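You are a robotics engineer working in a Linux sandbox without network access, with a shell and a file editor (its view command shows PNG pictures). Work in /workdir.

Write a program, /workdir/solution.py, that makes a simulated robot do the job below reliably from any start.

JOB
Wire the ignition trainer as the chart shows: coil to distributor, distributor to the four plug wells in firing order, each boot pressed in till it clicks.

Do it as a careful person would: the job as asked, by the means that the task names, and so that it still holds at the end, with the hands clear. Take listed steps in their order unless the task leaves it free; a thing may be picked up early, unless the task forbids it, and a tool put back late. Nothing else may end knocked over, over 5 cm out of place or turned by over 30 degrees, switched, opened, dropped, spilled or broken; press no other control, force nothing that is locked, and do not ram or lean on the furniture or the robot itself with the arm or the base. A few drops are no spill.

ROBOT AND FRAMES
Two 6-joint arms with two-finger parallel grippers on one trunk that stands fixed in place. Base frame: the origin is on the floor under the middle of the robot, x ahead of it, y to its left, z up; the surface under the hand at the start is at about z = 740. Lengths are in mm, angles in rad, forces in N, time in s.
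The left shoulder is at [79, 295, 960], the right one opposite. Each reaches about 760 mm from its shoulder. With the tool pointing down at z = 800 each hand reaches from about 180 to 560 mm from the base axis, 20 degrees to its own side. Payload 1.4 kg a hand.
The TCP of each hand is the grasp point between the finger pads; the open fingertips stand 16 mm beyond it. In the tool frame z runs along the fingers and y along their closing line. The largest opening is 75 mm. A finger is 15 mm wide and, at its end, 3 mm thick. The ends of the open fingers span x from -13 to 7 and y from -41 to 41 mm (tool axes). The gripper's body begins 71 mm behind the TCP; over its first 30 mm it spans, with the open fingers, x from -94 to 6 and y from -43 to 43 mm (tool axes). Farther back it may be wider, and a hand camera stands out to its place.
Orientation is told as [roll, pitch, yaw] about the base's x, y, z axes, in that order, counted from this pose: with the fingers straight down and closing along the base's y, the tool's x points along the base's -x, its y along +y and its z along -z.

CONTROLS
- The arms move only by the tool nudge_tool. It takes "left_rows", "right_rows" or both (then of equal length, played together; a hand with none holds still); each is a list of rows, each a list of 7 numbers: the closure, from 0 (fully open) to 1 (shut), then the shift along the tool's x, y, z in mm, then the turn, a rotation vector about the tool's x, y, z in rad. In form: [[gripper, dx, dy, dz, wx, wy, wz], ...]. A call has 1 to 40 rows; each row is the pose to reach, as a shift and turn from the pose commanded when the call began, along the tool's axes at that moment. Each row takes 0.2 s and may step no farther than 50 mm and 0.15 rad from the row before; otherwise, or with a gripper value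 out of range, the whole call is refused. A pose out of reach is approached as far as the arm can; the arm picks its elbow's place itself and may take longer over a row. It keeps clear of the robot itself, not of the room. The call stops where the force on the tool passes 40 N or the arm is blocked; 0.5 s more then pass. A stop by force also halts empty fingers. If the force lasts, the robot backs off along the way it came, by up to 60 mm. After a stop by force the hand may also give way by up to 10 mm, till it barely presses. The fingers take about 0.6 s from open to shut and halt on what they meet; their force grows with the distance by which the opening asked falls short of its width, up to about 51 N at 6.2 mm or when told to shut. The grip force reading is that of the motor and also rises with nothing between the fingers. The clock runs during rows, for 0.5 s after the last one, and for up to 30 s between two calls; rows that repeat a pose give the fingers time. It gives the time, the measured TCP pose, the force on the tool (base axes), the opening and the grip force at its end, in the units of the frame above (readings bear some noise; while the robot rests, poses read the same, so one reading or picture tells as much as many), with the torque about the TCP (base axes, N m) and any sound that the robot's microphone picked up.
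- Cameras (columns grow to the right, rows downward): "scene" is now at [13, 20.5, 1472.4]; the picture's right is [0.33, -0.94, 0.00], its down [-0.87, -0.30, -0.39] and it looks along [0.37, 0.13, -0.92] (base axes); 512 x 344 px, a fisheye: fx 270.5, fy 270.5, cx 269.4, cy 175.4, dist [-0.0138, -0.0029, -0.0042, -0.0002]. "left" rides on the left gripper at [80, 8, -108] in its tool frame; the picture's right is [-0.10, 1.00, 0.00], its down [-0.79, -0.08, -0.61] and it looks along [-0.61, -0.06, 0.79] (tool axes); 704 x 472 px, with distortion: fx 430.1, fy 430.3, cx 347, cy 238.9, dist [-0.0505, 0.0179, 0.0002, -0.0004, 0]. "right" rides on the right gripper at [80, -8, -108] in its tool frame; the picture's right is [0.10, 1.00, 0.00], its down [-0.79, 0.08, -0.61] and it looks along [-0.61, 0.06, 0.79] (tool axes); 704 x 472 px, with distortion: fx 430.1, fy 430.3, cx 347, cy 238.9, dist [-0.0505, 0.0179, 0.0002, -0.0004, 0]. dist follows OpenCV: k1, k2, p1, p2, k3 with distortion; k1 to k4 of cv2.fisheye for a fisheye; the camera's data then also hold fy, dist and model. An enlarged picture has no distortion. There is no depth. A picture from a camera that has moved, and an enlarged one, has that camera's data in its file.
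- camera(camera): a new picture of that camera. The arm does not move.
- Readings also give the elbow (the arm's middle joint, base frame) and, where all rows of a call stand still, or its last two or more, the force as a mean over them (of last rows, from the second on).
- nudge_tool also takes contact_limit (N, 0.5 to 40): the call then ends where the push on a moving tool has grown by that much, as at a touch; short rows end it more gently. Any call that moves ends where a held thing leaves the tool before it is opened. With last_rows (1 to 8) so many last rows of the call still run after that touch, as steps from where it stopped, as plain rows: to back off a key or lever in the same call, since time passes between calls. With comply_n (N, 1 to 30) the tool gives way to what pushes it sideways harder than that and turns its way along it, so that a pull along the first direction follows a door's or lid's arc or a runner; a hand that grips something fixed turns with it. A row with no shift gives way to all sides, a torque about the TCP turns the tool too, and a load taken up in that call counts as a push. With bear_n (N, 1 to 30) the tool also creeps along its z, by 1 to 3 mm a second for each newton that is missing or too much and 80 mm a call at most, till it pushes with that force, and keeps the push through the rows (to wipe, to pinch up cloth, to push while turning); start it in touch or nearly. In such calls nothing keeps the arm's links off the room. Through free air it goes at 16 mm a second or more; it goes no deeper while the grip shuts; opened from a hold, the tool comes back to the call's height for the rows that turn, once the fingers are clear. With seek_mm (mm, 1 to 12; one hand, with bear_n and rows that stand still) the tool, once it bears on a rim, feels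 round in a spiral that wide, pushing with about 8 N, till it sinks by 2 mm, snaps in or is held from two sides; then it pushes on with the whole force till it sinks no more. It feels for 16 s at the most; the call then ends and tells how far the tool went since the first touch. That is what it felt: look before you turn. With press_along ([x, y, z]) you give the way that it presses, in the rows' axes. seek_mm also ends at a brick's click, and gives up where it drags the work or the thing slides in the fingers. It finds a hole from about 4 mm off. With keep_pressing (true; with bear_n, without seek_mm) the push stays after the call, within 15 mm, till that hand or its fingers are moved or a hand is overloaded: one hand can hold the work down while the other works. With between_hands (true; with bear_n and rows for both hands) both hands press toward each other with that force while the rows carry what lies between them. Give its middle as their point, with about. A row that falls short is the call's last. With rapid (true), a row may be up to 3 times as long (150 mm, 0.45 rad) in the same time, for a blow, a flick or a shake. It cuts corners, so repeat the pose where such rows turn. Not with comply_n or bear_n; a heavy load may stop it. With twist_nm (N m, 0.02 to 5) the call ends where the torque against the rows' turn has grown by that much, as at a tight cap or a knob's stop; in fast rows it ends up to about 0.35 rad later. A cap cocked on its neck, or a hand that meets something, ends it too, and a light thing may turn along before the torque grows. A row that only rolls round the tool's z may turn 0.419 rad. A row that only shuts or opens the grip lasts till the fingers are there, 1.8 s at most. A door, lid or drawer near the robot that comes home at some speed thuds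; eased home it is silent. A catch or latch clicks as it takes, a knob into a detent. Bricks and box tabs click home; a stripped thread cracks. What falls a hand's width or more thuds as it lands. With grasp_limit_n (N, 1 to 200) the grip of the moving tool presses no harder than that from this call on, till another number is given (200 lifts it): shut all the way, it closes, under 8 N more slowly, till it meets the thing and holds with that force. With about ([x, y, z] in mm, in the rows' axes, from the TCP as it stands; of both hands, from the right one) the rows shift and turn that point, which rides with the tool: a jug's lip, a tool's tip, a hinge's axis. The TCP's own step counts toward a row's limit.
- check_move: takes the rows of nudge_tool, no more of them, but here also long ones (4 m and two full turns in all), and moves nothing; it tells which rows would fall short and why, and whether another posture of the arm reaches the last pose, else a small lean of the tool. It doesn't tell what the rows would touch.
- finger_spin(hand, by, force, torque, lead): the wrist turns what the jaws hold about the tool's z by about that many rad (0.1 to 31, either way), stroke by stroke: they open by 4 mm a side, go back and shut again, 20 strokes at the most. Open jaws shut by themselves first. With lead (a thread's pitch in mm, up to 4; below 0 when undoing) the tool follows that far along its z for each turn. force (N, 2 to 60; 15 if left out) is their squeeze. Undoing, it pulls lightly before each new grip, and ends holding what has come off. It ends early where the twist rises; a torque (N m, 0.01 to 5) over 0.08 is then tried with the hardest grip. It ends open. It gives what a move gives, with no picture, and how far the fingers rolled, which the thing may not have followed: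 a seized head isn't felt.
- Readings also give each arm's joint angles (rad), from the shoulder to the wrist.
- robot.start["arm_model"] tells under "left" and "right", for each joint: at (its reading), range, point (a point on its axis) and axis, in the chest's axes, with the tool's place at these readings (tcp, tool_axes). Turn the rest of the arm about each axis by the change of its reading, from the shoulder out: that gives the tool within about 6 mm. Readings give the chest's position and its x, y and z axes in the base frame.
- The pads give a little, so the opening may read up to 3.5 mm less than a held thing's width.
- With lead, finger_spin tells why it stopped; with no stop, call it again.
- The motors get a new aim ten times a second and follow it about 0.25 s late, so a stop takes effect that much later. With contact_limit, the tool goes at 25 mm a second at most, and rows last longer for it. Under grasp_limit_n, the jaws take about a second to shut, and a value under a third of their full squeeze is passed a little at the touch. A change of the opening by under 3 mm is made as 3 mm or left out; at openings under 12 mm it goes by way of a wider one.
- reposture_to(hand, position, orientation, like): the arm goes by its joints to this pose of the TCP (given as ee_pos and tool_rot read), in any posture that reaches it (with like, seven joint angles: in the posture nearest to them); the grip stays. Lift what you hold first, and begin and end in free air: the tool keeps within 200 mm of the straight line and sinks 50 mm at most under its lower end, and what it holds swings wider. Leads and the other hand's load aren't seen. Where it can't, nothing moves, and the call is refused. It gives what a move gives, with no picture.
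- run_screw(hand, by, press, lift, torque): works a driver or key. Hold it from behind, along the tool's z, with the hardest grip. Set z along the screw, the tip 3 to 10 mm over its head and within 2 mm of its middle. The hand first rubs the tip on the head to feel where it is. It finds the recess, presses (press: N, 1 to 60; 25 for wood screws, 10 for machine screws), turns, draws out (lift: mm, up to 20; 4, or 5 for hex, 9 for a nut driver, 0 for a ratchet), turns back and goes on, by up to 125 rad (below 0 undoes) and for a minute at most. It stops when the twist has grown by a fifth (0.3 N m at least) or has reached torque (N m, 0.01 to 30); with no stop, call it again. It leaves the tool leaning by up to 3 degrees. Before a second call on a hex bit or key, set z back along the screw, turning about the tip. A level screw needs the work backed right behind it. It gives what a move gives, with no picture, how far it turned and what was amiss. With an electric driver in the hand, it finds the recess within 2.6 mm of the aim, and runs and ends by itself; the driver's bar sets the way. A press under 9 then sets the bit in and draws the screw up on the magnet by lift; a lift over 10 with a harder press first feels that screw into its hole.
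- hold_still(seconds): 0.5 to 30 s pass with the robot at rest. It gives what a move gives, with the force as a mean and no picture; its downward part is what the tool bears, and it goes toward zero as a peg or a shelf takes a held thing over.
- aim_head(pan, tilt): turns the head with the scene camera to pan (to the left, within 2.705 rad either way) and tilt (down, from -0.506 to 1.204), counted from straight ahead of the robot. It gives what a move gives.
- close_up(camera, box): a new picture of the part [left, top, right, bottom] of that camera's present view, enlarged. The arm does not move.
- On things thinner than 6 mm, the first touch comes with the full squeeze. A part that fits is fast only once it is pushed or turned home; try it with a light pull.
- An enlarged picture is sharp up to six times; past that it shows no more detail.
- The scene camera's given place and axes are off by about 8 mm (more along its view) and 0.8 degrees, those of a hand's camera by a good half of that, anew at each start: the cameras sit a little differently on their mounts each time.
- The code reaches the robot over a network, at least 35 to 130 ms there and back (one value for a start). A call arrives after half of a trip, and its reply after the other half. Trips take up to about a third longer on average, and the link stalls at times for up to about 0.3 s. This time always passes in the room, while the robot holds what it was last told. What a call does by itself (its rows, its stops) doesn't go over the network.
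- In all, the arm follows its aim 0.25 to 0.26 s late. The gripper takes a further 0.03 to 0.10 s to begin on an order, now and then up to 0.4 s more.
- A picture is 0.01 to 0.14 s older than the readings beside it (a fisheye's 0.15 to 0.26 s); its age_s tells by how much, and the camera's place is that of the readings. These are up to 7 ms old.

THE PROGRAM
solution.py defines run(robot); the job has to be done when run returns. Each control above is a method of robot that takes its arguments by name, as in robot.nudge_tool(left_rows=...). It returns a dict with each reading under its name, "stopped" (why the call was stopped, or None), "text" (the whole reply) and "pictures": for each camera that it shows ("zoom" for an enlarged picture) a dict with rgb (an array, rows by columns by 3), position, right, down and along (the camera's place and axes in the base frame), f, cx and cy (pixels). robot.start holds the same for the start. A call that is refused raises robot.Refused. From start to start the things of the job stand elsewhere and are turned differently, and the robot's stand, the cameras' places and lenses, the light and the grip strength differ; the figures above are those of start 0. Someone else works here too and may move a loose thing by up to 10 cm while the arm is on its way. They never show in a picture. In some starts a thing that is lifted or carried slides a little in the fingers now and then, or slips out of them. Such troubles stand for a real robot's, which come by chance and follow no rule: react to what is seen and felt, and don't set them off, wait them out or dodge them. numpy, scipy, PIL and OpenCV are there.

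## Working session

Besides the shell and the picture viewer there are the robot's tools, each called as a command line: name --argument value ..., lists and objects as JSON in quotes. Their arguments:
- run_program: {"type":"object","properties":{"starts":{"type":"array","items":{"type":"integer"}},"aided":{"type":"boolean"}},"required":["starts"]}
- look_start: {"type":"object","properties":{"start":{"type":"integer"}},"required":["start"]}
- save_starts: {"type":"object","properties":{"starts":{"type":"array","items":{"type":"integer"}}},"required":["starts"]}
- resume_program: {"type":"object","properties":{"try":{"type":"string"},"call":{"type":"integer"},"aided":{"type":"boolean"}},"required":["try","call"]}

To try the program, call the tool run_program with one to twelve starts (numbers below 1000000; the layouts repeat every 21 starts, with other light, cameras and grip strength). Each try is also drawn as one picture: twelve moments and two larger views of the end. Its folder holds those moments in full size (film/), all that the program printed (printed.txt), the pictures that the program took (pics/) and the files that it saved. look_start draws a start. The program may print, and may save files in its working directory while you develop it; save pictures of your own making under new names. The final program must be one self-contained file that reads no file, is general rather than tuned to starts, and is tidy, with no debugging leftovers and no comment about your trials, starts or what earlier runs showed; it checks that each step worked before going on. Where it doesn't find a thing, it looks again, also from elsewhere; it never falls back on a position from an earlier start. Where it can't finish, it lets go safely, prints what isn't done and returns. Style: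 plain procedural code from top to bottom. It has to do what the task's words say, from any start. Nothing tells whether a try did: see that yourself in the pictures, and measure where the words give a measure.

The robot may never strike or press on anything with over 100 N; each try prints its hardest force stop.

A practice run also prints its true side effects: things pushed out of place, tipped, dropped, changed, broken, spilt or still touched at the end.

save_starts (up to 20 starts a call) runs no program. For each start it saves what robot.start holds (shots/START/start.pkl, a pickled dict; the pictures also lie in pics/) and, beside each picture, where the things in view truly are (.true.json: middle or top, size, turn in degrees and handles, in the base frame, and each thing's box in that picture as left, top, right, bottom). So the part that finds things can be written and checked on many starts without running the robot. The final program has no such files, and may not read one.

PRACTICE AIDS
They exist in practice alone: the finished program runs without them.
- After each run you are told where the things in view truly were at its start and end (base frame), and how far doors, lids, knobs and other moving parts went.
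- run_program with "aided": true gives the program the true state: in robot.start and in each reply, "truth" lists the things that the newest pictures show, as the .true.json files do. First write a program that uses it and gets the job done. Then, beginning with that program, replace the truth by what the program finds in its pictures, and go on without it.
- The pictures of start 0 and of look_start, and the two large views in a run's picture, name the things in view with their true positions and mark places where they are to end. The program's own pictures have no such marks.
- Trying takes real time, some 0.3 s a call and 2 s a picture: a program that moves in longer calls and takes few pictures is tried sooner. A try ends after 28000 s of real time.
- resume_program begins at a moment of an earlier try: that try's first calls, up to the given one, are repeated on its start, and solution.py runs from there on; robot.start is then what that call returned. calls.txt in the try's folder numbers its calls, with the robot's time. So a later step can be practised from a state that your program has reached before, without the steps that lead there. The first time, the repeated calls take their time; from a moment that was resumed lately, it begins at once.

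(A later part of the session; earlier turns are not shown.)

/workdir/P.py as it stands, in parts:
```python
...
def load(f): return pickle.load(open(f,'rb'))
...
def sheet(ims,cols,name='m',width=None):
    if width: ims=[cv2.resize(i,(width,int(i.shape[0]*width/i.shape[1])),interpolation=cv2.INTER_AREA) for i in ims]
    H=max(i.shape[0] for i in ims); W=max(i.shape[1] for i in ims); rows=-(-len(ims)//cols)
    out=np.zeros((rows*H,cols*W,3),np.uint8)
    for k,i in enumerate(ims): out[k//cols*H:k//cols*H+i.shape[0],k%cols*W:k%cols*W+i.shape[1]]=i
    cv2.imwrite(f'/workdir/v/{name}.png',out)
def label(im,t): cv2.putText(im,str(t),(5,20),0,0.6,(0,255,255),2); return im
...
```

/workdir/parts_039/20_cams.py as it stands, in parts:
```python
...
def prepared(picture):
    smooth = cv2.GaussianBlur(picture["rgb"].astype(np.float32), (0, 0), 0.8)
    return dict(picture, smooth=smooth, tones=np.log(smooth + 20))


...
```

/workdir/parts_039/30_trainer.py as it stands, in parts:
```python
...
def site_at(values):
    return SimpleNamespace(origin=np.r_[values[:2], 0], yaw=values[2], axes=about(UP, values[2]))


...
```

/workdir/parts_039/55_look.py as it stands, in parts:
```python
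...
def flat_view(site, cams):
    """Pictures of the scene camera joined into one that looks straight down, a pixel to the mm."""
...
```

```bash
cd /workdir && cat parts/70_plug.py parts/80_job.py
```

```text
# ---------------------------------------------------------------- plugging in

# For each socket, in the trainer's frame: the azimuth at which the hand fits between the other
# boots, and the place (x, y from the socket) from which it comes in.
WAYS_IN = {"coil": (-0.7, 0, 0), "centre": (0.8, 0, 0),
           "tower 1": (-0.45, -23, 11), "well 1": (0.9, -16, -20),
           "tower 3": (-0.5, -35, 19), "well 3": (0.7, -31, -26),
           "tower 4": (-0.72, -71, 63), "well 4": (0.5, -35, -19),
           "tower 2": (0.95, -100, -68), "well 2": (0.9, -44, -55)}


def mouth_of(job, socket):
    return to_world(job.site, SOCKETS[socket])


def way_into(job, socket):
    return heading(WAYS_IN[socket][0] + job.site.yaw)


def entry_of(job, socket, near=0.0):
    """From the socket to the place from which it is come at, or to one at least so near to the robot."""
    x, y = WAYS_IN[socket][1:]
    return job.site.axes @ (min(x - near / 5, -near), y, 0)


def plug_pose(job, hand, socket, up, shift=0.0):
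    """The tool's pose with the held boot upright and its tip so far above the socket, after a shift."""
    held = job.arms[hand].held
    R = holding_axes(held, -UP, way_into(job, socket))
    return mouth_of(job, socket) + up * UP + shift - R @ held.tip, R


def ready_pose(job, hand, socket):
    """The tool's pose with the held boot upright in front of the trainer, ready for its socket."""
    if hand == "left" and socket == LEADS[PASSED_ON][1]:
        R = holding_axes(job.arms[hand].held, -UP, heading(-1.1))
        return to_world(job.site, (-140, -100, 835)) - R @ job.arms[hand].held.tip, R
    return plug_pose(job, hand, socket, 55, entry_of(job, socket, 110))


def carry(job, poses):
    """Take the hands, with a lead, to these poses together."""
    if not follow(job, {hand: [reach(job, hand, *pose)[0]] for hand, pose in poses.items()}, 20, ease=4):
        raise Trouble("the arms were stopped while carrying a lead")


def sight(job, hand, afresh=False):
    """Measure the hand against the trainer, and the held boot in the hand while the socket cannot hide its tip."""
    arm, pictures = job.arms[hand], held_pictures(job, hand, afresh)
    if afresh or held_boot(job, hand).tip[2] > mouth_of(job, arm.socket)[2] + 2.5:
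        measure_held(job, hand, pictures, afresh)
    pictures = [without_boot(job, hand, picture) for picture in pictures]
    cam, errors, cov, fit = learn_from(hand, pictures, lambda eye: trainer_outline(job.site, eye, job.seated),
                                       arm.errors, arm.cov)
    before = held_boot(job, hand).tip
    if fit > 0.4:
        if afresh:
            arm.errors, arm.cov = errors, cov
        place, axes = mount(hand, arm.errors)
        tip = cam["position"] + axes @ (arm.held.tip - place) @ camera_axes(cam)
        arm.errors[10:13] += tip - held_boot(job, hand).tip
    log("trainer", fit, held_boot(job, hand).tip - before, keep=(placed(pictures[-1], cam["position"], camera_axes(cam)), trainer_outline(job.site, cam["position"], job.seated), held_boot(job, hand)))


def tip_slopes(job, hand):
    """How the held boot's tip moves with each joint."""
    p, R, points, axes = chain(hand, posture(job, hand))
    return np.cross(axes, p + R @ job.arms[hand].held.tip - points)


def turn_joints(job, hand, turns, spot):
    """Turn some joints by a little, while the aims of the others stay as they are.

    As long as the held boot's tip is clear above the spot, their slack is followed."""
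    arm, before = job.arms[hand], readings(job, hand)
    count = int(np.abs(turns).max() / 0.012) + 1
    rows = before + arm.slack[:, 0] + np.minimum(np.arange(1, count + 4) / count, 1)[:, None] * turns
    rows[:-1] += arm.slack[:, 1] * np.sign(turns)
    rows = np.where(np.abs(turns) < 0.0016, arm.aim, rows)
    if send(job, {hand: rows}) and held_boot(job, hand).tip[2] > spot[2] + 0.7:
        learn_slack(arm, before, rows, readings(job, hand))


def turns_to(job, hand, goal):
    """The turns of the shoulder and the wrist that bring the held boot's tip to a goal nearby."""
    turns, joints = np.zeros(6), [1, 3, 4]
    turns[joints] = np.linalg.solve(tip_slopes(job, hand)[joints].T, goal - held_boot(job, hand).tip)
    return turns


def move_tip(job, hand, spot, up):
    """With the shoulder alone, bring the held boot's tip to a height over the spot."""
    rise = spot[2] + up - held_boot(job, hand).tip[2]
    turn_joints(job, hand, np.eye(6)[1] * rise / tip_slopes(job, hand)[1, 2], spot)


def aim_tip(job, hand, spot):
    """Turn the wrist till the shoulder alone can lower the tip onto the spot. Tells by how much it was off."""
    misses = []
    for _ in range(5):
        turns = turns_to(job, hand, spot) * (0, 0, 0, 1, 1, 0)
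        shift = turns @ tip_slopes(job, hand)
        misses.append(size(shift))
        if held_boot(job, hand).tip[2] + min(shift[2], 0) < spot[2] + 2:
            move_tip(job, hand, spot, 5 - min(shift[2], 0))
        elif misses[-1] > 0.7:
            turn_joints(job, hand, turns, spot)
        else:
            break
    log("aim", np.array(misses))
    return misses[0]


def find_bore(job, hand, socket, spot):
    """Lower the held boot's tip at the spot, step by step where cords drag on the hand. Tells if it sank in."""
    aim_tip(job, hand, spot)
    for _ in range(2):
        sight(job, hand); where(job, hand, socket, "low")
        if aim_tip(job, hand, spot) < 1.5:
            break
    move_tip(job, hand, spot, -7)
    pushes = 1
    for _ in range(14):
        sight(job, hand); where(job, hand, socket, "down")
        miss = held_boot(job, hand).tip - spot
        if miss[2] < -0.6:
            return size(miss[:2]) < 6
        pushes = pushes + 1 if size(miss[:2]) < 1.1 + 0.15 * miss[2] else 0
        if pushes > 2 and miss[2] < 0.7:
            break
        down = 0.5 if not pushes else 5 if miss[2] > 0.7 else 5 * pushes
        turn_joints(job, hand, turns_to(job, hand, spot + (miss[2] - down) * UP), spot)
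    return False


def wind_up(job, hand, socket, up, force):
    """Aim the upright boot at a height over its socket's mouth, and for a moment wind the joints
    up so that they push it straight down with this force (or pull it, below zero)."""
    arm = job.arms[hand]
    q = reach(job, hand, *plug_pose(job, hand, socket, up))[0]
    rest = q - misreading(hand, q - misreading(hand, q, arm.errors), arm.errors) + arm.slack[:, 0]
    wound = rest - force * tip_slopes(job, hand)[:, 2] / 1000 / JOINT_STIFFNESS
    rise = np.linspace(arm.aim, wound, 2 + int(abs(force) / 1.5))[1:]
    fall = np.linspace(wound, rest, 3 + int(rows_between(hand, wound, rest, 32)))
    send(job, {hand: np.vstack([rise, wound, fall])})


def pull_out(job, hand, socket):
    """Draw the held boot out of its socket."""
    for force in (4, 10, 16, 22, 28):
        wind_up(job, hand, socket, 8, -force)
        log("pulled", force, held_boot(job, hand).tip - mouth_of(job, socket))
        if held_boot(job, hand).tip[2] > mouth_of(job, socket)[2]:
            job.seated.discard(socket)
            return
    raise Trouble(f"the boot does not come out of {socket}")


def plug(job, hand, socket):
    """Find the socket's bore with the held boot's tip, and press the boot in till it clicks."""
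    mouth, way, nose = mouth_of(job, socket), way_into(job, socket), BOOTS[job.arms[hand].held.kind][0]
    carry(job, {hand: plug_pose(job, hand, socket, 28, entry_of(job, socket))})
    job.arms[hand].socket = socket
    glide(job, hand, *plug_pose(job, hand, socket, 26))
    if settle(job, hand, *plug_pose(job, hand, socket, 22), 5, 3) > 10:
        raise Trouble(f"the {hand} hand is held back from {socket}")
    sight(job, hand, afresh=True); where(job, hand, socket, "above")
    glide(job, hand, *plug_pose(job, hand, socket, 9, 2 * way), 10)
    sight(job, hand, afresh=True); where(job, hand, socket, "hover")
    for beyond in (0, 0, -1.2, 1.2, -2.4, 2.4):
        settle(job, hand, *plug_pose(job, hand, socket, 6, (1.5 + beyond) * way), 2, 2)
        if not find_bore(job, hand, socket, mouth + beyond * way):
            move_tip(job, hand, mouth, 7)
            continue
        job.clicked = False
        for force in (20, 27):
            wind_up(job, hand, socket, -nose, force); where(job, hand, socket, f"F{force}")
            if job.clicked:
                job.seated.add(socket)
                return
        pull_out(job, hand, socket)
    raise Trouble(f"a boot does not go into {socket}")


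def withdraw(job, hand):
    """Take the hand back from the socket at which it is, the way that it came."""
    arm = job.arms[hand]
    socket, arm.socket = arm.socket, None
    if socket and arm.held:
        glide(job, hand, *plug_pose(job, hand, socket, 28))
        glide(job, hand, *plug_pose(job, hand, socket, 28, entry_of(job, socket)))
    elif socket:
        (p, R), entry = tool_pose(job, hand), entry_of(job, socket, 30)
        for share in (0.33, 0.66, 1):
            done = glide(job, hand, p + share * entry, R, free=False)
            log("back", done, tool_pose(job, hand)[0] - p - share * entry, job.reply[hand + "_contact_force"], keep=(scene_picture(job, mouth_of(job, socket) + 60 * UP, 70), hand_picture(job, hand)) if socket in ("tower 4", "tower 2") else None)


# ---------------------------------------------------------------- the job

def sockets_of(lead):
    return dict(zip(SIDE, LEADS[lead][1:]))


def leads_left(job):
    return [lead for lead in LEADS if not job.seated.issuperset(LEADS[lead][1:])]


def clutter(view, boot):
    """How much lies over a boot or where the fingers come down beside it, from 0 to about 1."""
    def share(names, alongs, asides):
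        along, aside = np.array(list(itertools.product(alongs, asides)), float).T[:, :, None]
        pixels = project(view, grip + along * boot.axis + aside * unit(np.cross(UP, boot.axis)))
        return np.max([sample(view[name], pixels[None]) for name in names], 0).mean()

    grip = boot.tip - GRIP_BACK[boot.kind] * boot.axis
    return (2 * share(("red", "blue", "rubber"), np.arange(-16, 13, 2), (-20, -17, -14, 14, 17, 20))
            + 2 * share(("red", "blue"), np.arange(-10, 26, 2), (-6, 0, 6)))


def owner_of(lead, boot, hand):
    """The hand that is to plug in a boot of this lead; this hand, if either will do."""
    return hand if boot.kind == boot_for(sockets_of(lead)[hand])[0] else OTHER[hand]


def pick_up(job, lead, view, boots, to_wire):
    """Take from the table the end of the lead that is surest and lies freest, to wire it or to move it.

    Where no grip will do for wiring, it is taken so that it can be laid down for a better one."""
    options, fit_slants = [], (GRIP_SLANT, GRIP_SLANT + 0.1, GRIP_SLANT - 0.07)
    for boot, hand, slants in itertools.product([boot for boot in boots if boot.odds[lead] > 0.05], SIDE,
                                                (fit_slants, (np.pi / 2,), (-np.pi / 2, -1.3, -1.1))):
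        cost, *grip = plan_grip(job, hand, boot, -UP, slants)
        if np.isfinite(cost):
            owner = owner_of(lead, boot, hand)
            sound = to_wire and owner == hand and slants is fit_slants and (lead, hand) != (PASSED_ON, "left")
            if not sound:
                cost += 7 + plan_laying(job, hand, in_fingers(boot, *grip_pose(boot, *grip)), LEADS[lead][0], owner)[0]
            cost += (6 * clutter(view, boot) - 4 * np.log(boot.odds[lead] * boot.merit)
                     + 3 * sum(size(place - boot.tip) < 12 for place in job.tried))
            log("option", hand, boot.kind, boot.tip, grip[1], cost, boot.odds[lead], boot.merit, clutter(view, boot))
            options.append((cost, hand, boot, grip, sound))
    if not options:
        raise Trouble(f"no end of {lead} was found within reach")
    _, hand, boot, grip, job.sound = min(options, key=lambda option: option[0])
    job.in_hand = lead
    job.tried.append(boot.tip)
    take_lying(job, hand, boot, *grip)


def put_down(job, hand):
    park(job, OTHER[hand])
    lay_down(job, hand, LEADS[job.in_hand][0], owner_of(job.in_hand, job.arms[hand].held, hand))
    job.moved.add(job.in_hand)


def take_first_end(job, lead):
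    """Pick the lead up, unless a shorter one, which may lie on it, has to be laid aside first."""
    view, boots = survey(job, leads_left(job))
    covers = [other for other in leads_left(job) if LEADS[other][0] < LEADS[lead][0] and other not in job.moved
              and not any(boot.alone and boot.odds[other] > 0.7 for boot in boots)]
    pick_up(job, covers[0] if covers else lead, view, boots, to_wire=not covers)


def take_other_end(job, lead, holder):
    """Hold the lead up by one end, and take the end that hangs down with the free hand."""
    hand, length, place = OTHER[holder], LEADS[lead][0], np.array([0.5 * job.site.origin[0] + 85, 0, 870])
    set_fingers(job, hand, 65)
    park(job, hand)
    axis = hoist(job, holder, length, place, SIDE[holder])
    job.sound = False
    if not well_held(job, holder):
        raise Trouble(f"the {holder} hand holds its boot badly")
    look_at(job, hand, place + 25 * axis, SIDE[holder] * 1.65, 260)
    kind, colour = boot_for(sockets_of(lead)[hand])
    for wait in (5, 3, 3):
        job.reply = job.robot.hold_still(seconds=wait)
        boot = spot_boot(boot_picture(job, hand), new_boot(kind, colour, place + BOOTS[kind][2] * axis, axis), 80)
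        if boot and abs(boot.back[2] - place[2]) < 50:
            break
    else:
        raise Trouble(f"no boot hangs where the free end of {lead} should")
    job.sound = True
    take_hanging(job, hand, boot, by_cord=lead == PASSED_ON)
    if lead != PASSED_ON and not well_held(job, hand):
        let_go(job, hand)
        raise Trouble(f"the {hand} hand has taken its boot badly")


def pass_on(job):
    """Let the right hand take the boot that the left one holds by its cord."""
    set_fingers(job, "right", 45)
    carry(job, {"left": ready_pose(job, "left", LEADS[PASSED_ON][1])})
    take_hanging(job, "right", held_boot(job, "left"))
    log(keep=scene_picture(job, mouth_of(job, "well 1") + 60 * UP, 110))
    let_go(job, "left")
    park(job, "left")


def wire(job, sockets):
    """Bring the held ends before their sockets, plug in the first of them and let go of it."""
    poses = {hand: ready_pose(job, hand, socket) for hand, socket in sockets.items()}
    carry(job, poses)
    hand, socket = next(iter(sockets.items()))
    if not well_held(job, hand):
        carry(job, {holder: (p - 40 * X - 50 * UP, R) for holder, (p, R) in poses.items()})
        let_go(job, hand)
        raise Trouble(f"a boot has slid in the {hand} hand")
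    checkpoint(job, "front" + socket.replace(" ", ""))
    plug(job, hand, socket)
    log(keep=scene_picture(job, mouth_of(job, "well 1") + 60 * UP, 110))
    let_go(job, hand, 40, 23)
    withdraw(job, hand)


def unplug(job, hand, socket):
    """Take a seated boot out again, to lift the lead whose other end has been lost."""
    (kind, colour), way = boot_for(socket), way_into(job, socket)
    boot = new_boot(kind, colour, mouth_of(job, socket) - BOOTS[kind][0] * UP, -UP)
    p, R = grip_pose(boot, way, HANGING_SLANT)
    set_fingers(job, hand, 26)
    travel(job, hand, p - 40 * R[:, 2] + entry_of(job, socket, 30), R)
    job.arms[hand].socket = socket
    glide(job, hand, p - 40 * R[:, 2], R)
    close_on(job, hand, boot, way, HANGING_SLANT)
    pull_out(job, hand, socket)
    job.sound = True


def advance(job, lead):
    """Take the next step with this lead, by what the hands hold and what is plugged in."""
    sockets, holders = sockets_of(lead), [hand for hand in SIDE if job.arms[hand].held]
    log("STEP", lead, holders, job.reply["time"])
    for hand in SIDE:
        withdraw(job, hand)
    if sockets["right"] in job.seated:
        if not holders:
            park(job, "left")
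            unplug(job, "right", sockets["right"])
        elif lead == PASSED_ON and "left" in holders:
            pass_on(job)
        else:
            wire(job, {holders[0]: sockets["left"]})
    elif len(holders) == 2:
        wire(job, {hand: sockets[hand] for hand in ("right", "left")})
    elif not holders:
        checkpoint(job, "begin" + lead[-1] + str(_N[0]))
        take_first_end(job, lead)
    elif job.sound:
        take_other_end(job, lead, holders[0])
    else:
        put_down(job, holders[0])


def prepare(job):
    for hand in SIDE:
        park(job, hand)
    find_trainer(job)
    for hand in SIDE:
        calibrate(job, hand)
        park(job, hand)
    checkpoint(job, "cal")


def wire_all(job):
    setbacks = dict.fromkeys(LEADS, 0)
    while leads_left(job):
        lead = leads_left(job)[0]
        try:
            advance(job, lead)
        except (Trouble, job.robot.Refused) as trouble:
            print(f"Setback with {lead}: {trouble}")
            log("TROUBLE", trouble, keep=scene_picture(job))
            setbacks[lead] += 1
            if setbacks[lead] > PATIENCE:
                raise


def clear_hands(job):
    """Lay down what the hands still hold, and take them out of the way."""
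    for hand in SIDE:
        try:
            withdraw(job, hand)
            if job.arms[hand].held:
                p, R = tool_pose(job, hand)
                travel(job, hand, np.array([job.site.origin[0] - 170, p[1], TABLE + 70]), R)
                let_go(job, hand)
        except (Trouble, job.robot.Refused):
            job.arms[hand].held = None
            set_fingers(job, hand, 30)
    for hand in SIDE:
        try:
            park(job, hand)
        except (Trouble, job.robot.Refused) as trouble:
            print(f"The {hand} hand is not parked: {trouble}")


def do_job(job, steps):
    try:
        for step in steps:
            step(job)
    except (Trouble, job.robot.Refused) as trouble:
        print(f"Giving up: {trouble}")
    clear_hands(job)
    if job.site: log("END", job.reply["time"], keep=scene_picture(job, mouth_of(job, "well 1") + 60 * UP, 110))
    print(f"Not done: {', '.join(leads_left(job))}." if leads_left(job) else "All five leads are plugged in.")
```

```bash
cd /workdir && cat devlog.py P.py full.sh res.sh build.sh lg.sh kv.py
```

```text
import sys as _sys, pickle as _pickle, time as _time
_sys.path.insert(0,'/workdir')
np.set_printoptions(precision=2,suppress=True,linewidth=200)
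_LOG=open('log.txt','w'); _N=[0]; _JOB=[None]
def _strip(o):
    if isinstance(o,dict): return {k:_strip(v) for k,v in o.items() if k not in('smooth','tones')}
    if isinstance(o,(list,tuple)): return [_strip(v) for v in o]
    return o
def log(*a,keep=None):
    tag=''
    if keep is not None:
        tag=f'[k{len(_KEPT)}]'; _pickle.dump(_strip(keep),open(f'k{len(_KEPT)}.pkl','wb')); _KEPT.append(0)
    print(f'{_N[0]:4d}',*[round(float(v),2) if isinstance(v,(float,np.floating)) else v for v in a],tag,file=_LOG,flush=True)
_KEPT=[]
class _Spy:
    def __init__(s,r): s._r=r; s.start=r.start; s.Refused=r.Refused
    def __getattr__(s,n):
        def f(**k):
            _N[0]+=1; r=getattr(s._r,n)(**k)
            if 'left_ee_pos' in r:
                ex=[l for l in r['text'].split('\n') if not l.startswith(('left_','right_','chest','head','time','left joints allow','right joints allow','stops so far'))]
                if ex or r['stopped']: log('  !',n,r['stopped'],ex)
            return r
        return f
def checkpoint(job,name):
    d={k:v for k,v in vars(job).items() if k!='robot'}; _pickle.dump((_N[0],_strip(d)),open(f'cp_{name}.pkl','wb')); log('CHECKPOINT',name)
def restore(robot,path):
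    n,d=_pickle.load(open(path,'rb')); _N[0]=n; j=new_job(robot); d.pop('reply')
    for h in SIDE: d['arms'][h]=SimpleNamespace(**{**vars(j.arms[h]),**vars(d['arms'][h])})
    vars(j).update(d); j.seated=set(j.seated); return j
def run(robot):
    import traceback
    try: main(robot)
    except Exception: log(traceback.format_exc()[-900:]); print('EXCEPTION')
def truth(job,pat='boot',cam='scene'):
    r=job.robot.camera(camera=cam); T=r.get('truth') or []
    T=T.get('things',T) if isinstance(T,dict) else T
    return [t for t in T if pat in t['name']]
def where(job,hand,socket,tag):
    b=held_boot(job,hand); way=way_into(job,socket); d=b.tip-mouth_of(job,socket)
    log(' ',socket,tag,np.array([d@way,d@np.cross(UP,way),d[2]]),'tilt',np.degrees([b.axis@way,b.axis@np.cross(UP,way)]).round(1),'wind',np.round(1000*(job.arms[hand].aim-readings(job,hand))).astype(int),'droop',np.round(1000*job.arms[hand].slack[:,0]).astype(int),round(job.reply['time']))
"""dev: load all parts into one namespace"""
import glob,pickle
for _f in sorted(glob.glob('/workdir/parts/[0-9]*.py')): exec(compile(open(_f).read(),_f,'exec'))
np.set_printoptions(precision=2,suppress=True,linewidth=160)
def surveys():
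    out={}
    for f in glob.glob('/workdir/runs/*_start*/survey.pkl'): out[int(f.split('start')[1].split('/')[0])]=f
    return dict(sorted(out.items()))
def load(f): return pickle.load(open(f,'rb'))
def overlay(c,E,scale=1,colour=(0,255,0),im=None):
    if im is None: im=cv2.resize(c['rgb'][...,::-1],None,fx=scale,fy=scale,interpolation=cv2.INTER_CUBIC).copy()
    uv,n,ok=drawn(c,E)
    for p in uv[ok]: cv2.circle(im,tuple(np.round(((p+.5)*scale-.5)*16).astype(int)),16,colour,-1,cv2.LINE_AA,4)
    return im
def sheet(ims,cols,name='m',width=None):
    if width: ims=[cv2.resize(i,(width,int(i.shape[0]*width/i.shape[1])),interpolation=cv2.INTER_AREA) for i in ims]
    H=max(i.shape[0] for i in ims); W=max(i.shape[1] for i in ims); rows=-(-len(ims)//cols)
    out=np.zeros((rows*H,cols*W,3),np.uint8)
    for k,i in enumerate(ims): out[k//cols*H:k//cols*H+i.shape[0],k%cols*W:k%cols*W+i.shape[1]]=i
    cv2.imwrite(f'/workdir/v/{name}.png',out)
def label(im,t): cv2.putText(im,str(t),(5,20),0,0.6,(0,255,255),2); return im
def cp(run,name):
    n,d=load(glob.glob(f'/workdir/runs/{run}*/cp_{name}.pkl')[0]); return SimpleNamespace(**d)
def log(*a,keep=None): print(*a)
#!/bin/sh
cat > tail.py <<EOT
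def main(robot):
    do_job(new_job(_Spy(robot)),(prepare,wire_all))
EOT
./build.sh tail.py; python -m py_compile solution.py
#!/bin/sh
# res.sh RUN CP : build a dev program that resumes from a checkpoint
f=$(ls /workdir/runs/$1*/cp_$2*.pkl | head -1)
cat > tail.py <<EOT
def main(robot):
    robot=_Spy(robot); job=restore(robot,'$f')
    ${3:-do_job(job,(wire_all,))}
EOT
./build.sh tail.py; python -c "
import pickle;print('$f',pickle.load(open('$f','rb'))[0])"; python -m py_compile solution.py
#!/bin/sh
# build.sh tail.py : dev build
cat parts/[0-9]*.py devlog.py $1 > solution.py
#!/bin/sh
for d in $(ls -d runs/$1*); do echo "== $d"; grep -v "${2:-trainer\| aim\|hanging\|spot\|opening\|carry\| low \| above\|hover\|held [lr][a-z]* 0.[789]}" $d/log.txt | cut -c1-${3:-170}; done
from P import *
import sys
run=glob.glob(f'/workdir/runs/{sys.argv[1]}*')[0]; ims=[]
for k in sys.argv[2:]:
    o=load(f'{run}/k{k}.pkl'); o=o if isinstance(o,(list,tuple)) else [o]
    cams=[c for c in o if isinstance(c,dict)]; rest=[c for c in o if not isinstance(c,dict)]
    for c in cams:
        im=c['rgb'][...,::-1].copy()
        for b in rest:
            if isinstance(b,np.ndarray): overlay(c,b,1,(0,255,255),im)
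            elif b is not None: overlay(c,boot_outline(b,c['position']),1,(0,255,0),im)
        ims.append(label(im,k))
n=len(ims); sheet(ims,min(n,3) if n!=4 else 2,width=600 if n>2 else 704)
```

```bash
cd /workdir && cat > s30.py <<'EOF'
from P import *
V=load('views.pkl'); ims=[]
for s,(values,cams) in V.items():
    site=site_at(values); cams=[prepared(c) if 'tones' not in c else c for c in cams]
    view=flat_view(site,cams)
    im=view['rgb'][100:,60:1060,::-1].copy()
    ims.append(label(im,f'{s} x0={values[0]:.0f} y0={values[1]:.0f}'))
sheet(ims,2)
EOF
python s30.py; cat shots/7/pics/000_scene.true.json | head -c 2500
```

```text
{"time_s": 0.0, "things": [{"name": "blue coil lead", "centre": [377.0, 31.0, 745.0], "corners": [[377.0, 151.0, 749.0], [378.0, -89.0, 749.0], [378.0, -89.0, 749.0], [377.0, 151.0, 749.0]], "top_z": 749.0, "box": [215, 235, 293, 240]}, {"name": "short boot", "centre": [376.0, 179.0, 749.0], "size": [18.0, 18.0, 43.0], "yaw": 1.0, "tilt": 90, "foot_top_z": [740.0, 758.0], "box": [199, 234, 215, 241]}, {"name": "short boot", "centre": [378.0, -116.0, 749.0], "size": [18.0, 18.0, 43.0], "yaw": 180.0, "tilt": 90, "foot_top_z": [740.0, 758.0], "box": [293, 233, 308, 239]}, {"name": "shortest red lead", "centre": [407.0, -361.0, 745.0], "corners": [[392.0, -221.0, 749.0], [422.0, -500.0, 749.0], [422.0, -500.0, 749.0], [392.0, -221.0, 749.0]], "top_z": 749.0, "box": [335, 216, 405, 232]}, {"name": "short boot", "centre": [389.0, -194.0, 749.0], "size": [18.0, 18.0, 43.0], "yaw": 10.0, "tilt": 91, "foot_top_z": [738.0, 760.0], "box": [320, 228, 335, 235]}, {"name": "long boot", "centre": [425.0, -538.0, 749.0], "size": [18.0, 18.0, 64.0], "yaw": -174.0, "tilt": 90, "foot_top_z": [738.0, 760.0]}, {"name": "short red lead", "centre": [356.0,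 -83.0, 747.0], "corners": [[345.0, 100.0, 749.0], [399.0, -261.0, 755.0], [399.0, -261.0, 755.0], [345.0, 100.0, 749.0]], "top_z": 755.0, "box": [239, 226, 346, 250]}, {"name": "short boot", "centre": [347.0, 128.0, 749.0], "size": [18.0, 18.0, 43.0], "yaw": -3.0, "tilt": 90, "foot_top_z": [740.0, 758.0], "box": [214, 243, 227, 250]}, {"name": "long boot", "centre": [414.0, -296.0, 754.0], "size": [18.0, 18.0, 64.0], "yaw": -26.0, "tilt": 88, "foot_top_z": [744.0, 764.0], "box": [345, 217, 364, 229]}, {"name": "long red lead", "centre": [301.0, -122.0, 747.0], "corners": [[308.0, 122.0, 749.0], [324.0, -363.0, 749.0], [324.0, -363.0, 749.0], [308.0, 122.0, 749.0]], "top_z": 751.0, "box": [237, 246, 380, 266]}, {"name": "short boot", "centre": [310.0, 149.0, 749.0], "size": [18.0, 18.0, 43.0], "yaw": 176.0, "tilt": 90, "foot_top_z": [738.0, 760.0], "box": [206, 255, 224, 262]}, {"name": "long boot", "centre": [332.0, -401.0, 749.0], "size": [18.0, 18.0, 64.0], "yaw": 12.0, "tilt": 90, "foot_top_z": [738.0, 760.0], "box": [378, 239, 398, 249]}, {"name": "longest red lead", "centre": [292.0, -161.0, 746.0], "corners": [[275.0, 133.0, 749.0], [333.0, -452.0, 749.0], [333.0, -452.0, 749.0], [275.0, 133.0, 749.0]], "top_z": 753.0, "box": [218, 241, 403, 271]}, {"name": "short boot", "centre": [274.0, 160.0, 749.0], "size": [18.0, 18
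```

View /workdir/v/m.png

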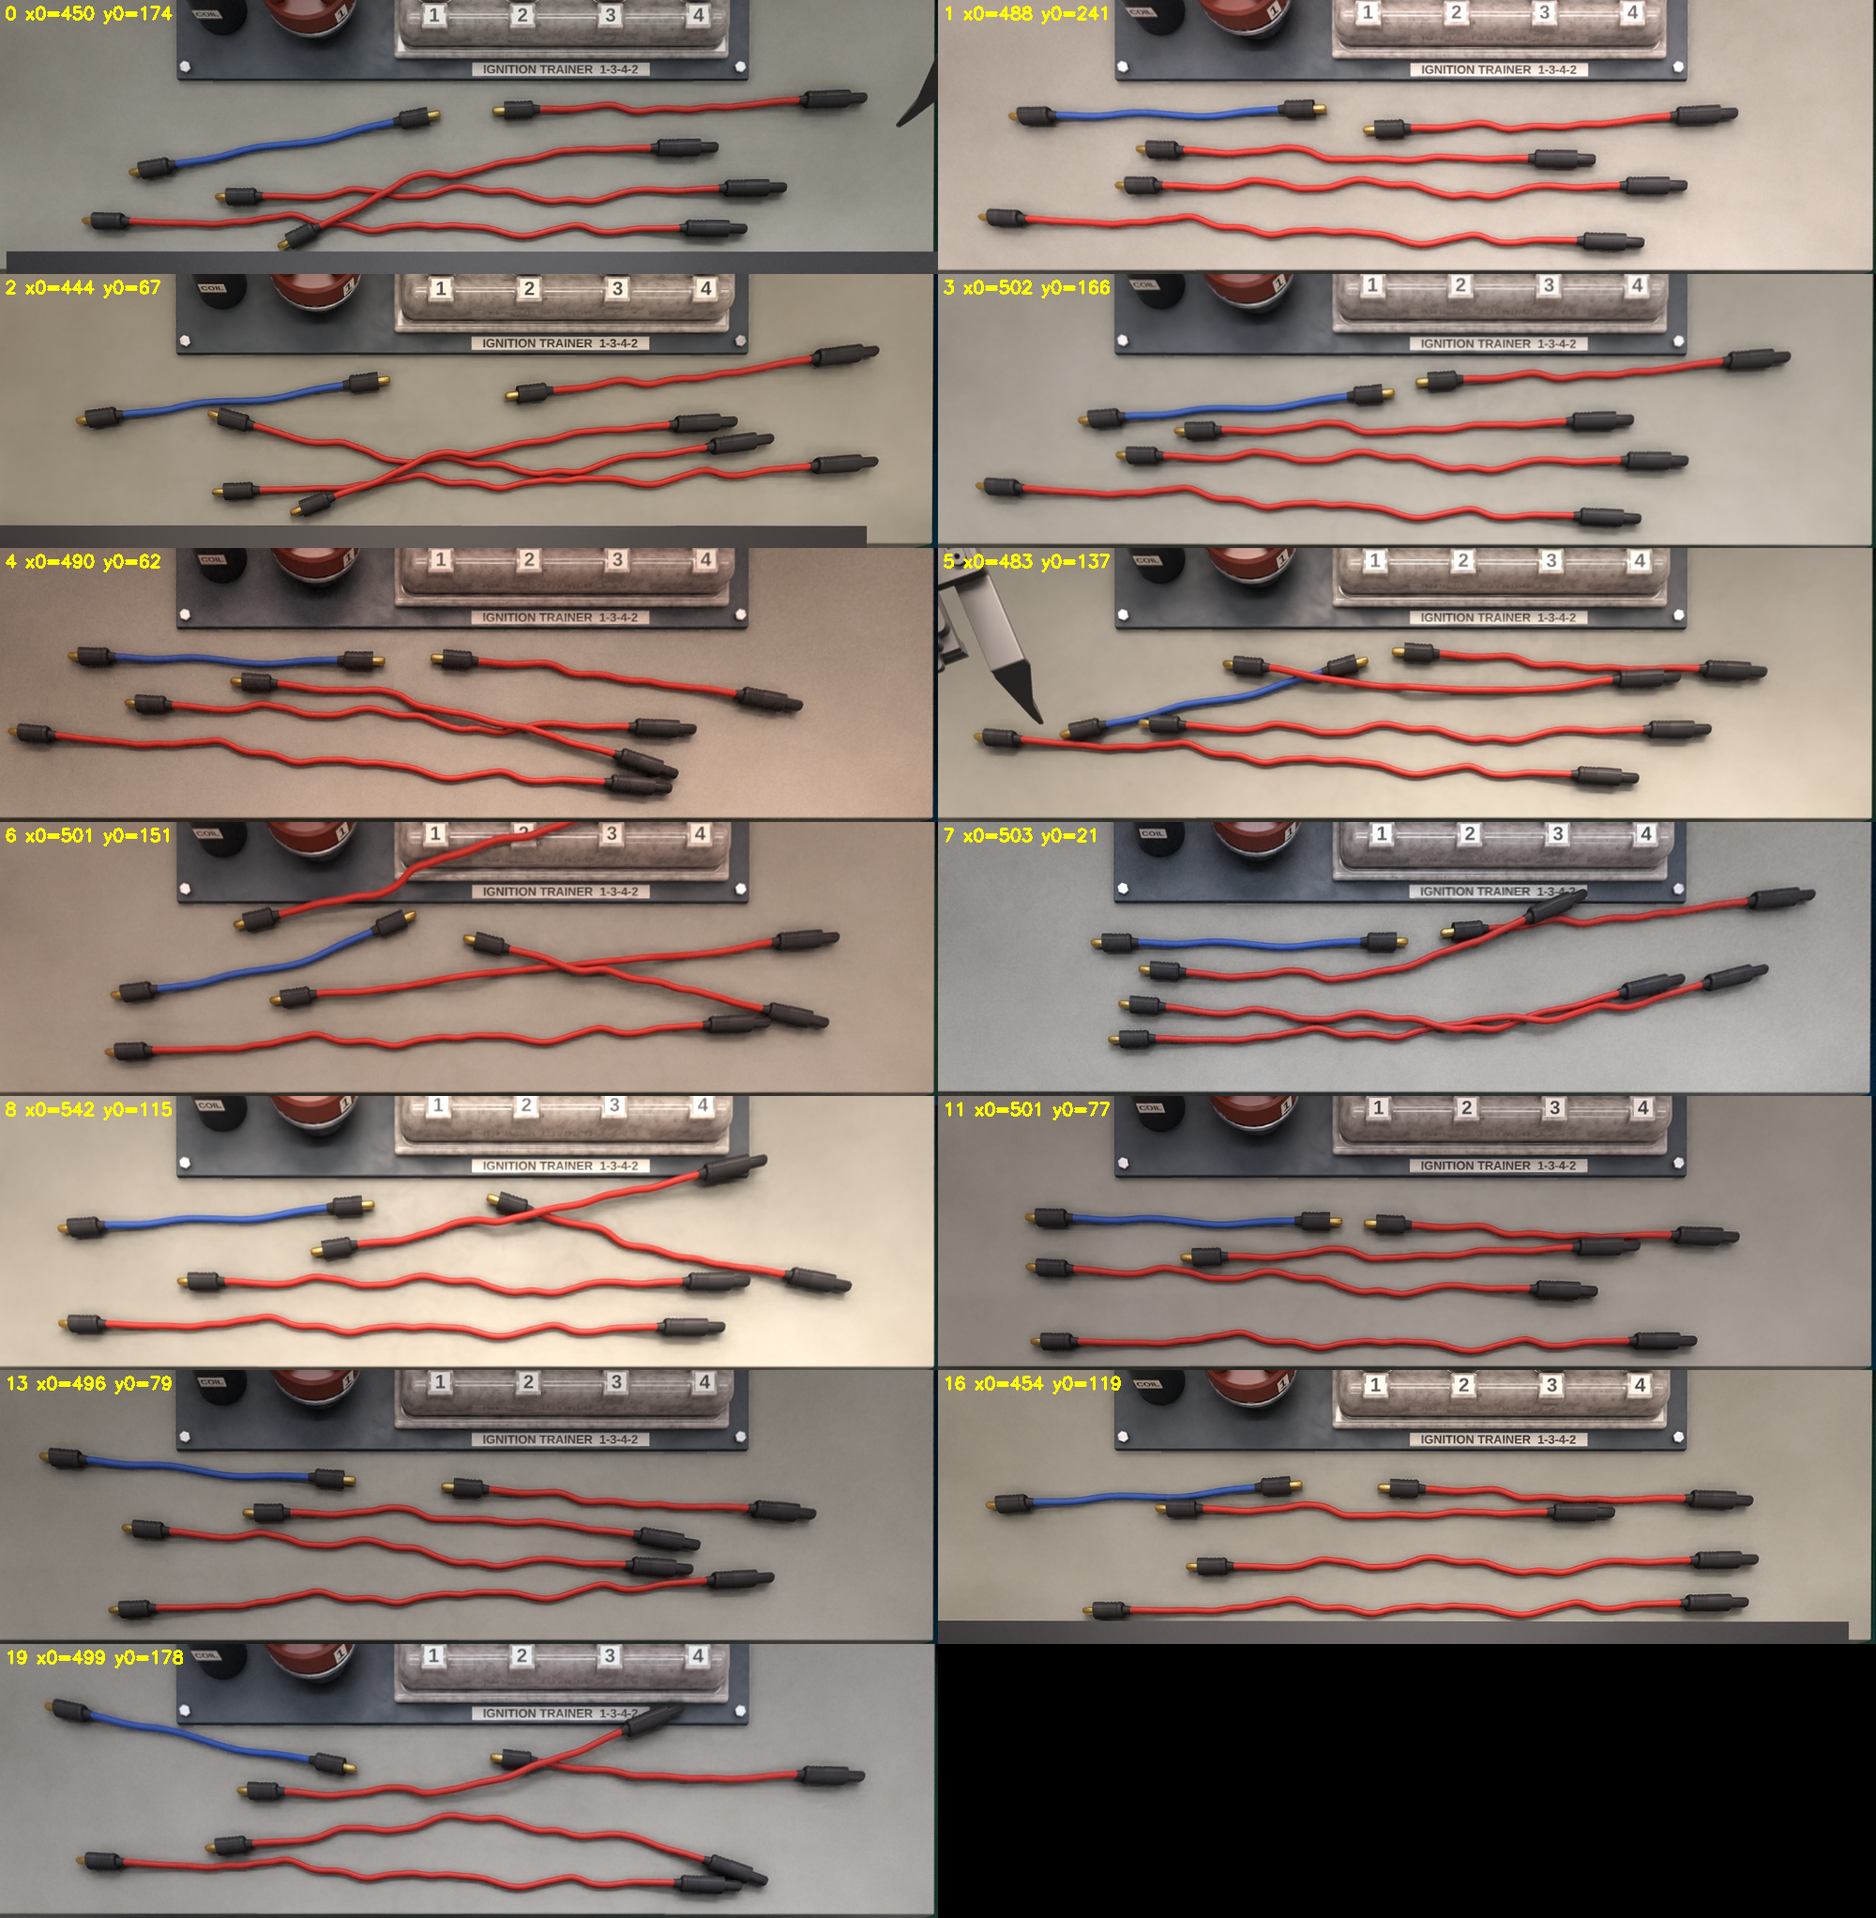

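```bash
cd /workdir && cat s29.py; grep -n "CHECKPOINT front\|trainer" runs/039_start1/log.txt | awk '{$1="";print}' | cut -c1-70 | head -75 | paste - - - | column -t -s$'\t' | cut -c1-200; ls runs | tr '\n' ' '
```

```text
from P import *
job=SimpleNamespace(**load('runs/039_start1/cp_frontwell2.pkl')[1]); hand='right'; arm=job.arms[hand]; job.seated=set(job.seated)
print(np.sqrt(np.diag(arm.cov)),arm.errors)
def pic(k):
    o=load(f'runs/039_start1/k{k}.pkl'); return prepared(o[0])
ims=[]
for ks in ((203,204),(205,206)):
    ps=[pic(k) for k in ks]
    c0=hand_camera(hand,ps[0],arm.errors)
    cam,errors,cov,fit=learn_from(hand,ps,lambda eye:trainer_outline(job.site,eye,job.seated),arm.errors,arm.cov)
    print(fit,cam['position']-c0['position'],np.degrees(turn_of(camera_axes(cam).T@camera_axes(c0))))
    for p in ps:
        E=trainer_outline(job.site,cam['position'],job.seated)
        im=overlay(placed(p,c0['position'],camera_axes(c0)),E,1,(0,255,0)); overlay(placed(p,cam['position'],camera_axes(cam)),E,1,(0,255,255),im); ims.append(im)
sheet(ims,2,width=800)
002_start1 003_start0 004_start1 005_start1 006_start1 007_start1 008_start1 009_start1 010_start1 011_start0 011_start1 011_start2 011_start3 011_start4 011_start5 011_start6 012_start11 012_start13 012_start16 012_start19 012_start7 012_start8 013_start4 013_start9 014_start4 014_start9 015_start10 016_start10 017_start10 018_start0 019_start0 020_start0 021_start0 022_start0 023_start0 024_start0 025_start0 026_start0 027_start0 028_start0 029_start0 030_start0 031_start0 032_start0 033_start0 034_start0 035_start0 036_start0 037_start0 038_start0 039_start0 039_start1 039_start3 039_start8 bash: column: command not found
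```

```bash
cd /workdir && for s in 0 1 3; do echo "== $s"; awk '/CHECKPOINT front/{printf "\n%s: ",$3; n=0} / trainer /{n++; if(n<=3){$1="";$2="";printf "%s |",$0}}' runs/039_start$s/log.txt | sed 's/  */ /g'; echo; done; python s29.py
```

```text
== 0
 [449.5 174.39 0. -0.15 0.06 6.81 0. -0.01 0. ] 0.96 [k0] |
frontcentre: 0.41 [-1.73 1.59 0.8 ] [k20] | 0.48 [ 0.05 0.01 -1.3 ] [k22] | 0.35 [0. 0. 0.] [k23] |
frontcoil: 0.74 [-0.71 0.38 0.2 ] [k28] | 0.63 [ 0.14 -1.06 -0.16] [k30] | 0.64 [ 0.99 0.06 -0.28] [k31] |
frontwell1: 0.76 [ 1.05 -0.31 0.05] [k61] | 0.67 [ 1.07 -0.59 -0.16] [k63] | 0.61 [-0.09 0.7 0.2 ] [k64] |
fronttower1: 0.68 [-0.8 2.54 -0.09] [k69] | 0.65 [ 0.41 0.03 -0.02] [k71] | 0.71 [-0.11 -0.53 0.07] [k72] |
frontwell3: 0.68 [0.18 1.31 0.74] [k87] | 0.75 [ 0.26 -0.16 0.08] [k89] | 0.7 [-0.47 -0.34 0.02] [k90] |
fronttower3: 0.8 [-0.31 0.3 -0.37] [k96] | 0.72 [-0.09 -0.07 -0.05] [k98] | 0.55 [-0.14 0.07 0.27] [k99] |
frontwell4: 0.65 [-0.26 0.6 -0.11] [k112] | 0.72 [0.54 0.2 0.2 ] [k114] | 0.62 [ 0.69 0.2 -0.7 ] [k115] |
fronttower4: 0.72 [-0.44 1.03 -1.41] [k121] | 0.6 [0.16 0.06 0.32] [k123] | 0.54 [ 0.29 -0.51 0.47] [k124] |
frontwell2: 0.76 [-0.29 -2.12 -1.77] [k139] | 0.75 [-0.57 0.01 0.63] [k141] | 0.66 [ 0.23 -0.01 0.15] [k142] |
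fronttower2: 0.59 [-2.45 -0.35 -2.42] [k151] | 0.57 [-0.86 -2.03 0.45] [k153] | 0.48 [ 1.2 -1.39 0.57] [k154] |
== 1
 [487.58 241.04 0.01 -0.08 -0.01 -4.05 0. -0.01 -0. ] 0.93 [k0] |
frontcentre: 0.44 [0.17 1.23 0.29] [k21] | 0.5 [ 1.12 -1.01 -1.01] [k23] | 0.48 [-0.22 0.12 -0.22] [k24] |
frontcoil: 0.71 [-0.72 0.47 -1.05] [k30] | 0.64 [-0.13 -0.13 0.05] [k32] | 0.61 [ 1.07 -1.76 -0.18] [k33] |
frontwell1: 0.74 [ 1.1 -1.29 -2.98] [k50] | 0.65 [-0.45 1.78 -0.4 ] [k52] | 0.69 [ 0.71 1.68 -0.35] [k53] |
fronttower1: 0.63 [-2.35 1.83 0.83] [k59] | 0.63 [0.52 0.96 0.3 ] [k61] | 0.61 [ 0.32 -0.57 -0.11] [k62] |
frontwell3: 0.63 [ 0.28 -0.56 -0.01] [k78] | 0.68 [-0.37 -0.74 0.5 ] [k80] | 0.57 [ 1.75 0.78 -0.59] [k81] |
fronttower3: 0.72 [-0.26 0.43 -0.29] [k87] | 0.68 [-0.06 0.56 -0.16] [k89] | 0.54 [0.4 0.18 0.52] [k90] |
frontwell4: 0.46 [0.96 1.5 0.29] [k107] | 0.4 [0. 0. 0.] [k109] | 0.5 [ 2.38 -1.27 -0.98] [k110] |
fronttower4: 0.57 [-0.68 0.25 -1.31] [k116] | 0.56 [0.56 0.27 0.29] [k118] | 0.47 [-0.07 0.21 0.42] [k119] |
frontwell2: 0.55 [-2.86 3.1 -0.16] [k204] | 0.44 [-1.98 2.49 0.24] [k206] | 0.16 [0. 0. 0.] [k207] |
frontwell2: 0.47 [ 0.06 0.46 -0.7 ] [k223] | 0.41 [-1.04 1.42 -0.17] [k225] | 0.2 [0. 0. 0.] [k226] |
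== 3
 [502.22 166.58 -0.01 0.08 0.08 -16.19 -0.01 -0. 0. ] 0.92 [k0] |
frontcentre: 0.48 [-1.78 0.48 -2.07] [k21] | 0.68 [-0.59 -0.28 -3.34] [k23] | 0.65 [0.13 1.01 0.6 ] [k24] |
frontcoil: 0.7 [ 0.51 1.06 -0.42] [k29] | 0.63 [ 1.25 -1.23 -0.84] [k31] | 0.5 [ 0.24 -1.27 0.42] [k32] |
frontwell1: 0.66 [ 1.22 -1.43 -0.5 ] [k46] | 0.67 [-1.39 -1.28 0.21] [k48] | 0.54 [ 1.11 -0.17 0.01] [k49] |
fronttower1: 0.78 [-1.28 2.13 -0.12] [k61] | 0.83 [ 0.12 -0.43 0.26] [k63] | 0.65 [ 0.59 -0.35 0.09] [k64] |
frontwell3: 0.7 [-0.1 0.88 0.57] [k81] | 0.6 [ 1.29 -0.78 0.17] [k83] | 0.26 [0. 0. 0.] [k84] |
fronttower3: 0.76 [-1.3 -0.74 -0.2 ] [k90] | 0.69 [ 0.03 0.86 -0.25] [k92] | 0.59 [ 0.53 0.24 -0.22] [k93] |
frontwell4: 0.62 [-0.33 -2.24 -1.72] [k107] | 0.58 [0.08 1.49 0.08] [k109] | 0.49 [ 1.49 -0.22 -0.14] [k110] |
fronttower4: 0.78 [-0.52 1.48 -1.12] [k116] | 0.72 [ 0.05 -0.3 0.37] [k118] | 0.56 [-0.5 0.67 0.11] [k119] |
frontwell2: 0.71 [-2.08 0.94 -1.72] [k135] | 0.68 [ 0.25 -0.28 0.17] [k137] | 0.55 [0.21 0.18 0.01] [k138] |
fronttower2: 0.56 [-2.75 -0.91 -2.21] [k147] | 0.55 [-1.05 -1.55 1.02] [k149] | 0.54 [ 0.8 -0.5 0.27] [k150] |
[0.   0.01 0.01 0.   0.   0.   0.   0.   0.   0.   1.34 0.78 1.54 0.31 0.56 0.36 0.   0.   0.  ] [ -0.     0.02   0.01  -0.03  -0.     0.02   0.    -0.     0.01   0.    -3.76  27.66   6.76   4.43   0.83 -10.9   -0.    -0.01   0.  ]
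0.502850805976916 [ 0.22 -2.02 -0.74] [-0.1   0.41  0.09]
0.4090594134530373 [-1.5  -0.61 -0.28] [-0.06  0.53  0.02]
```

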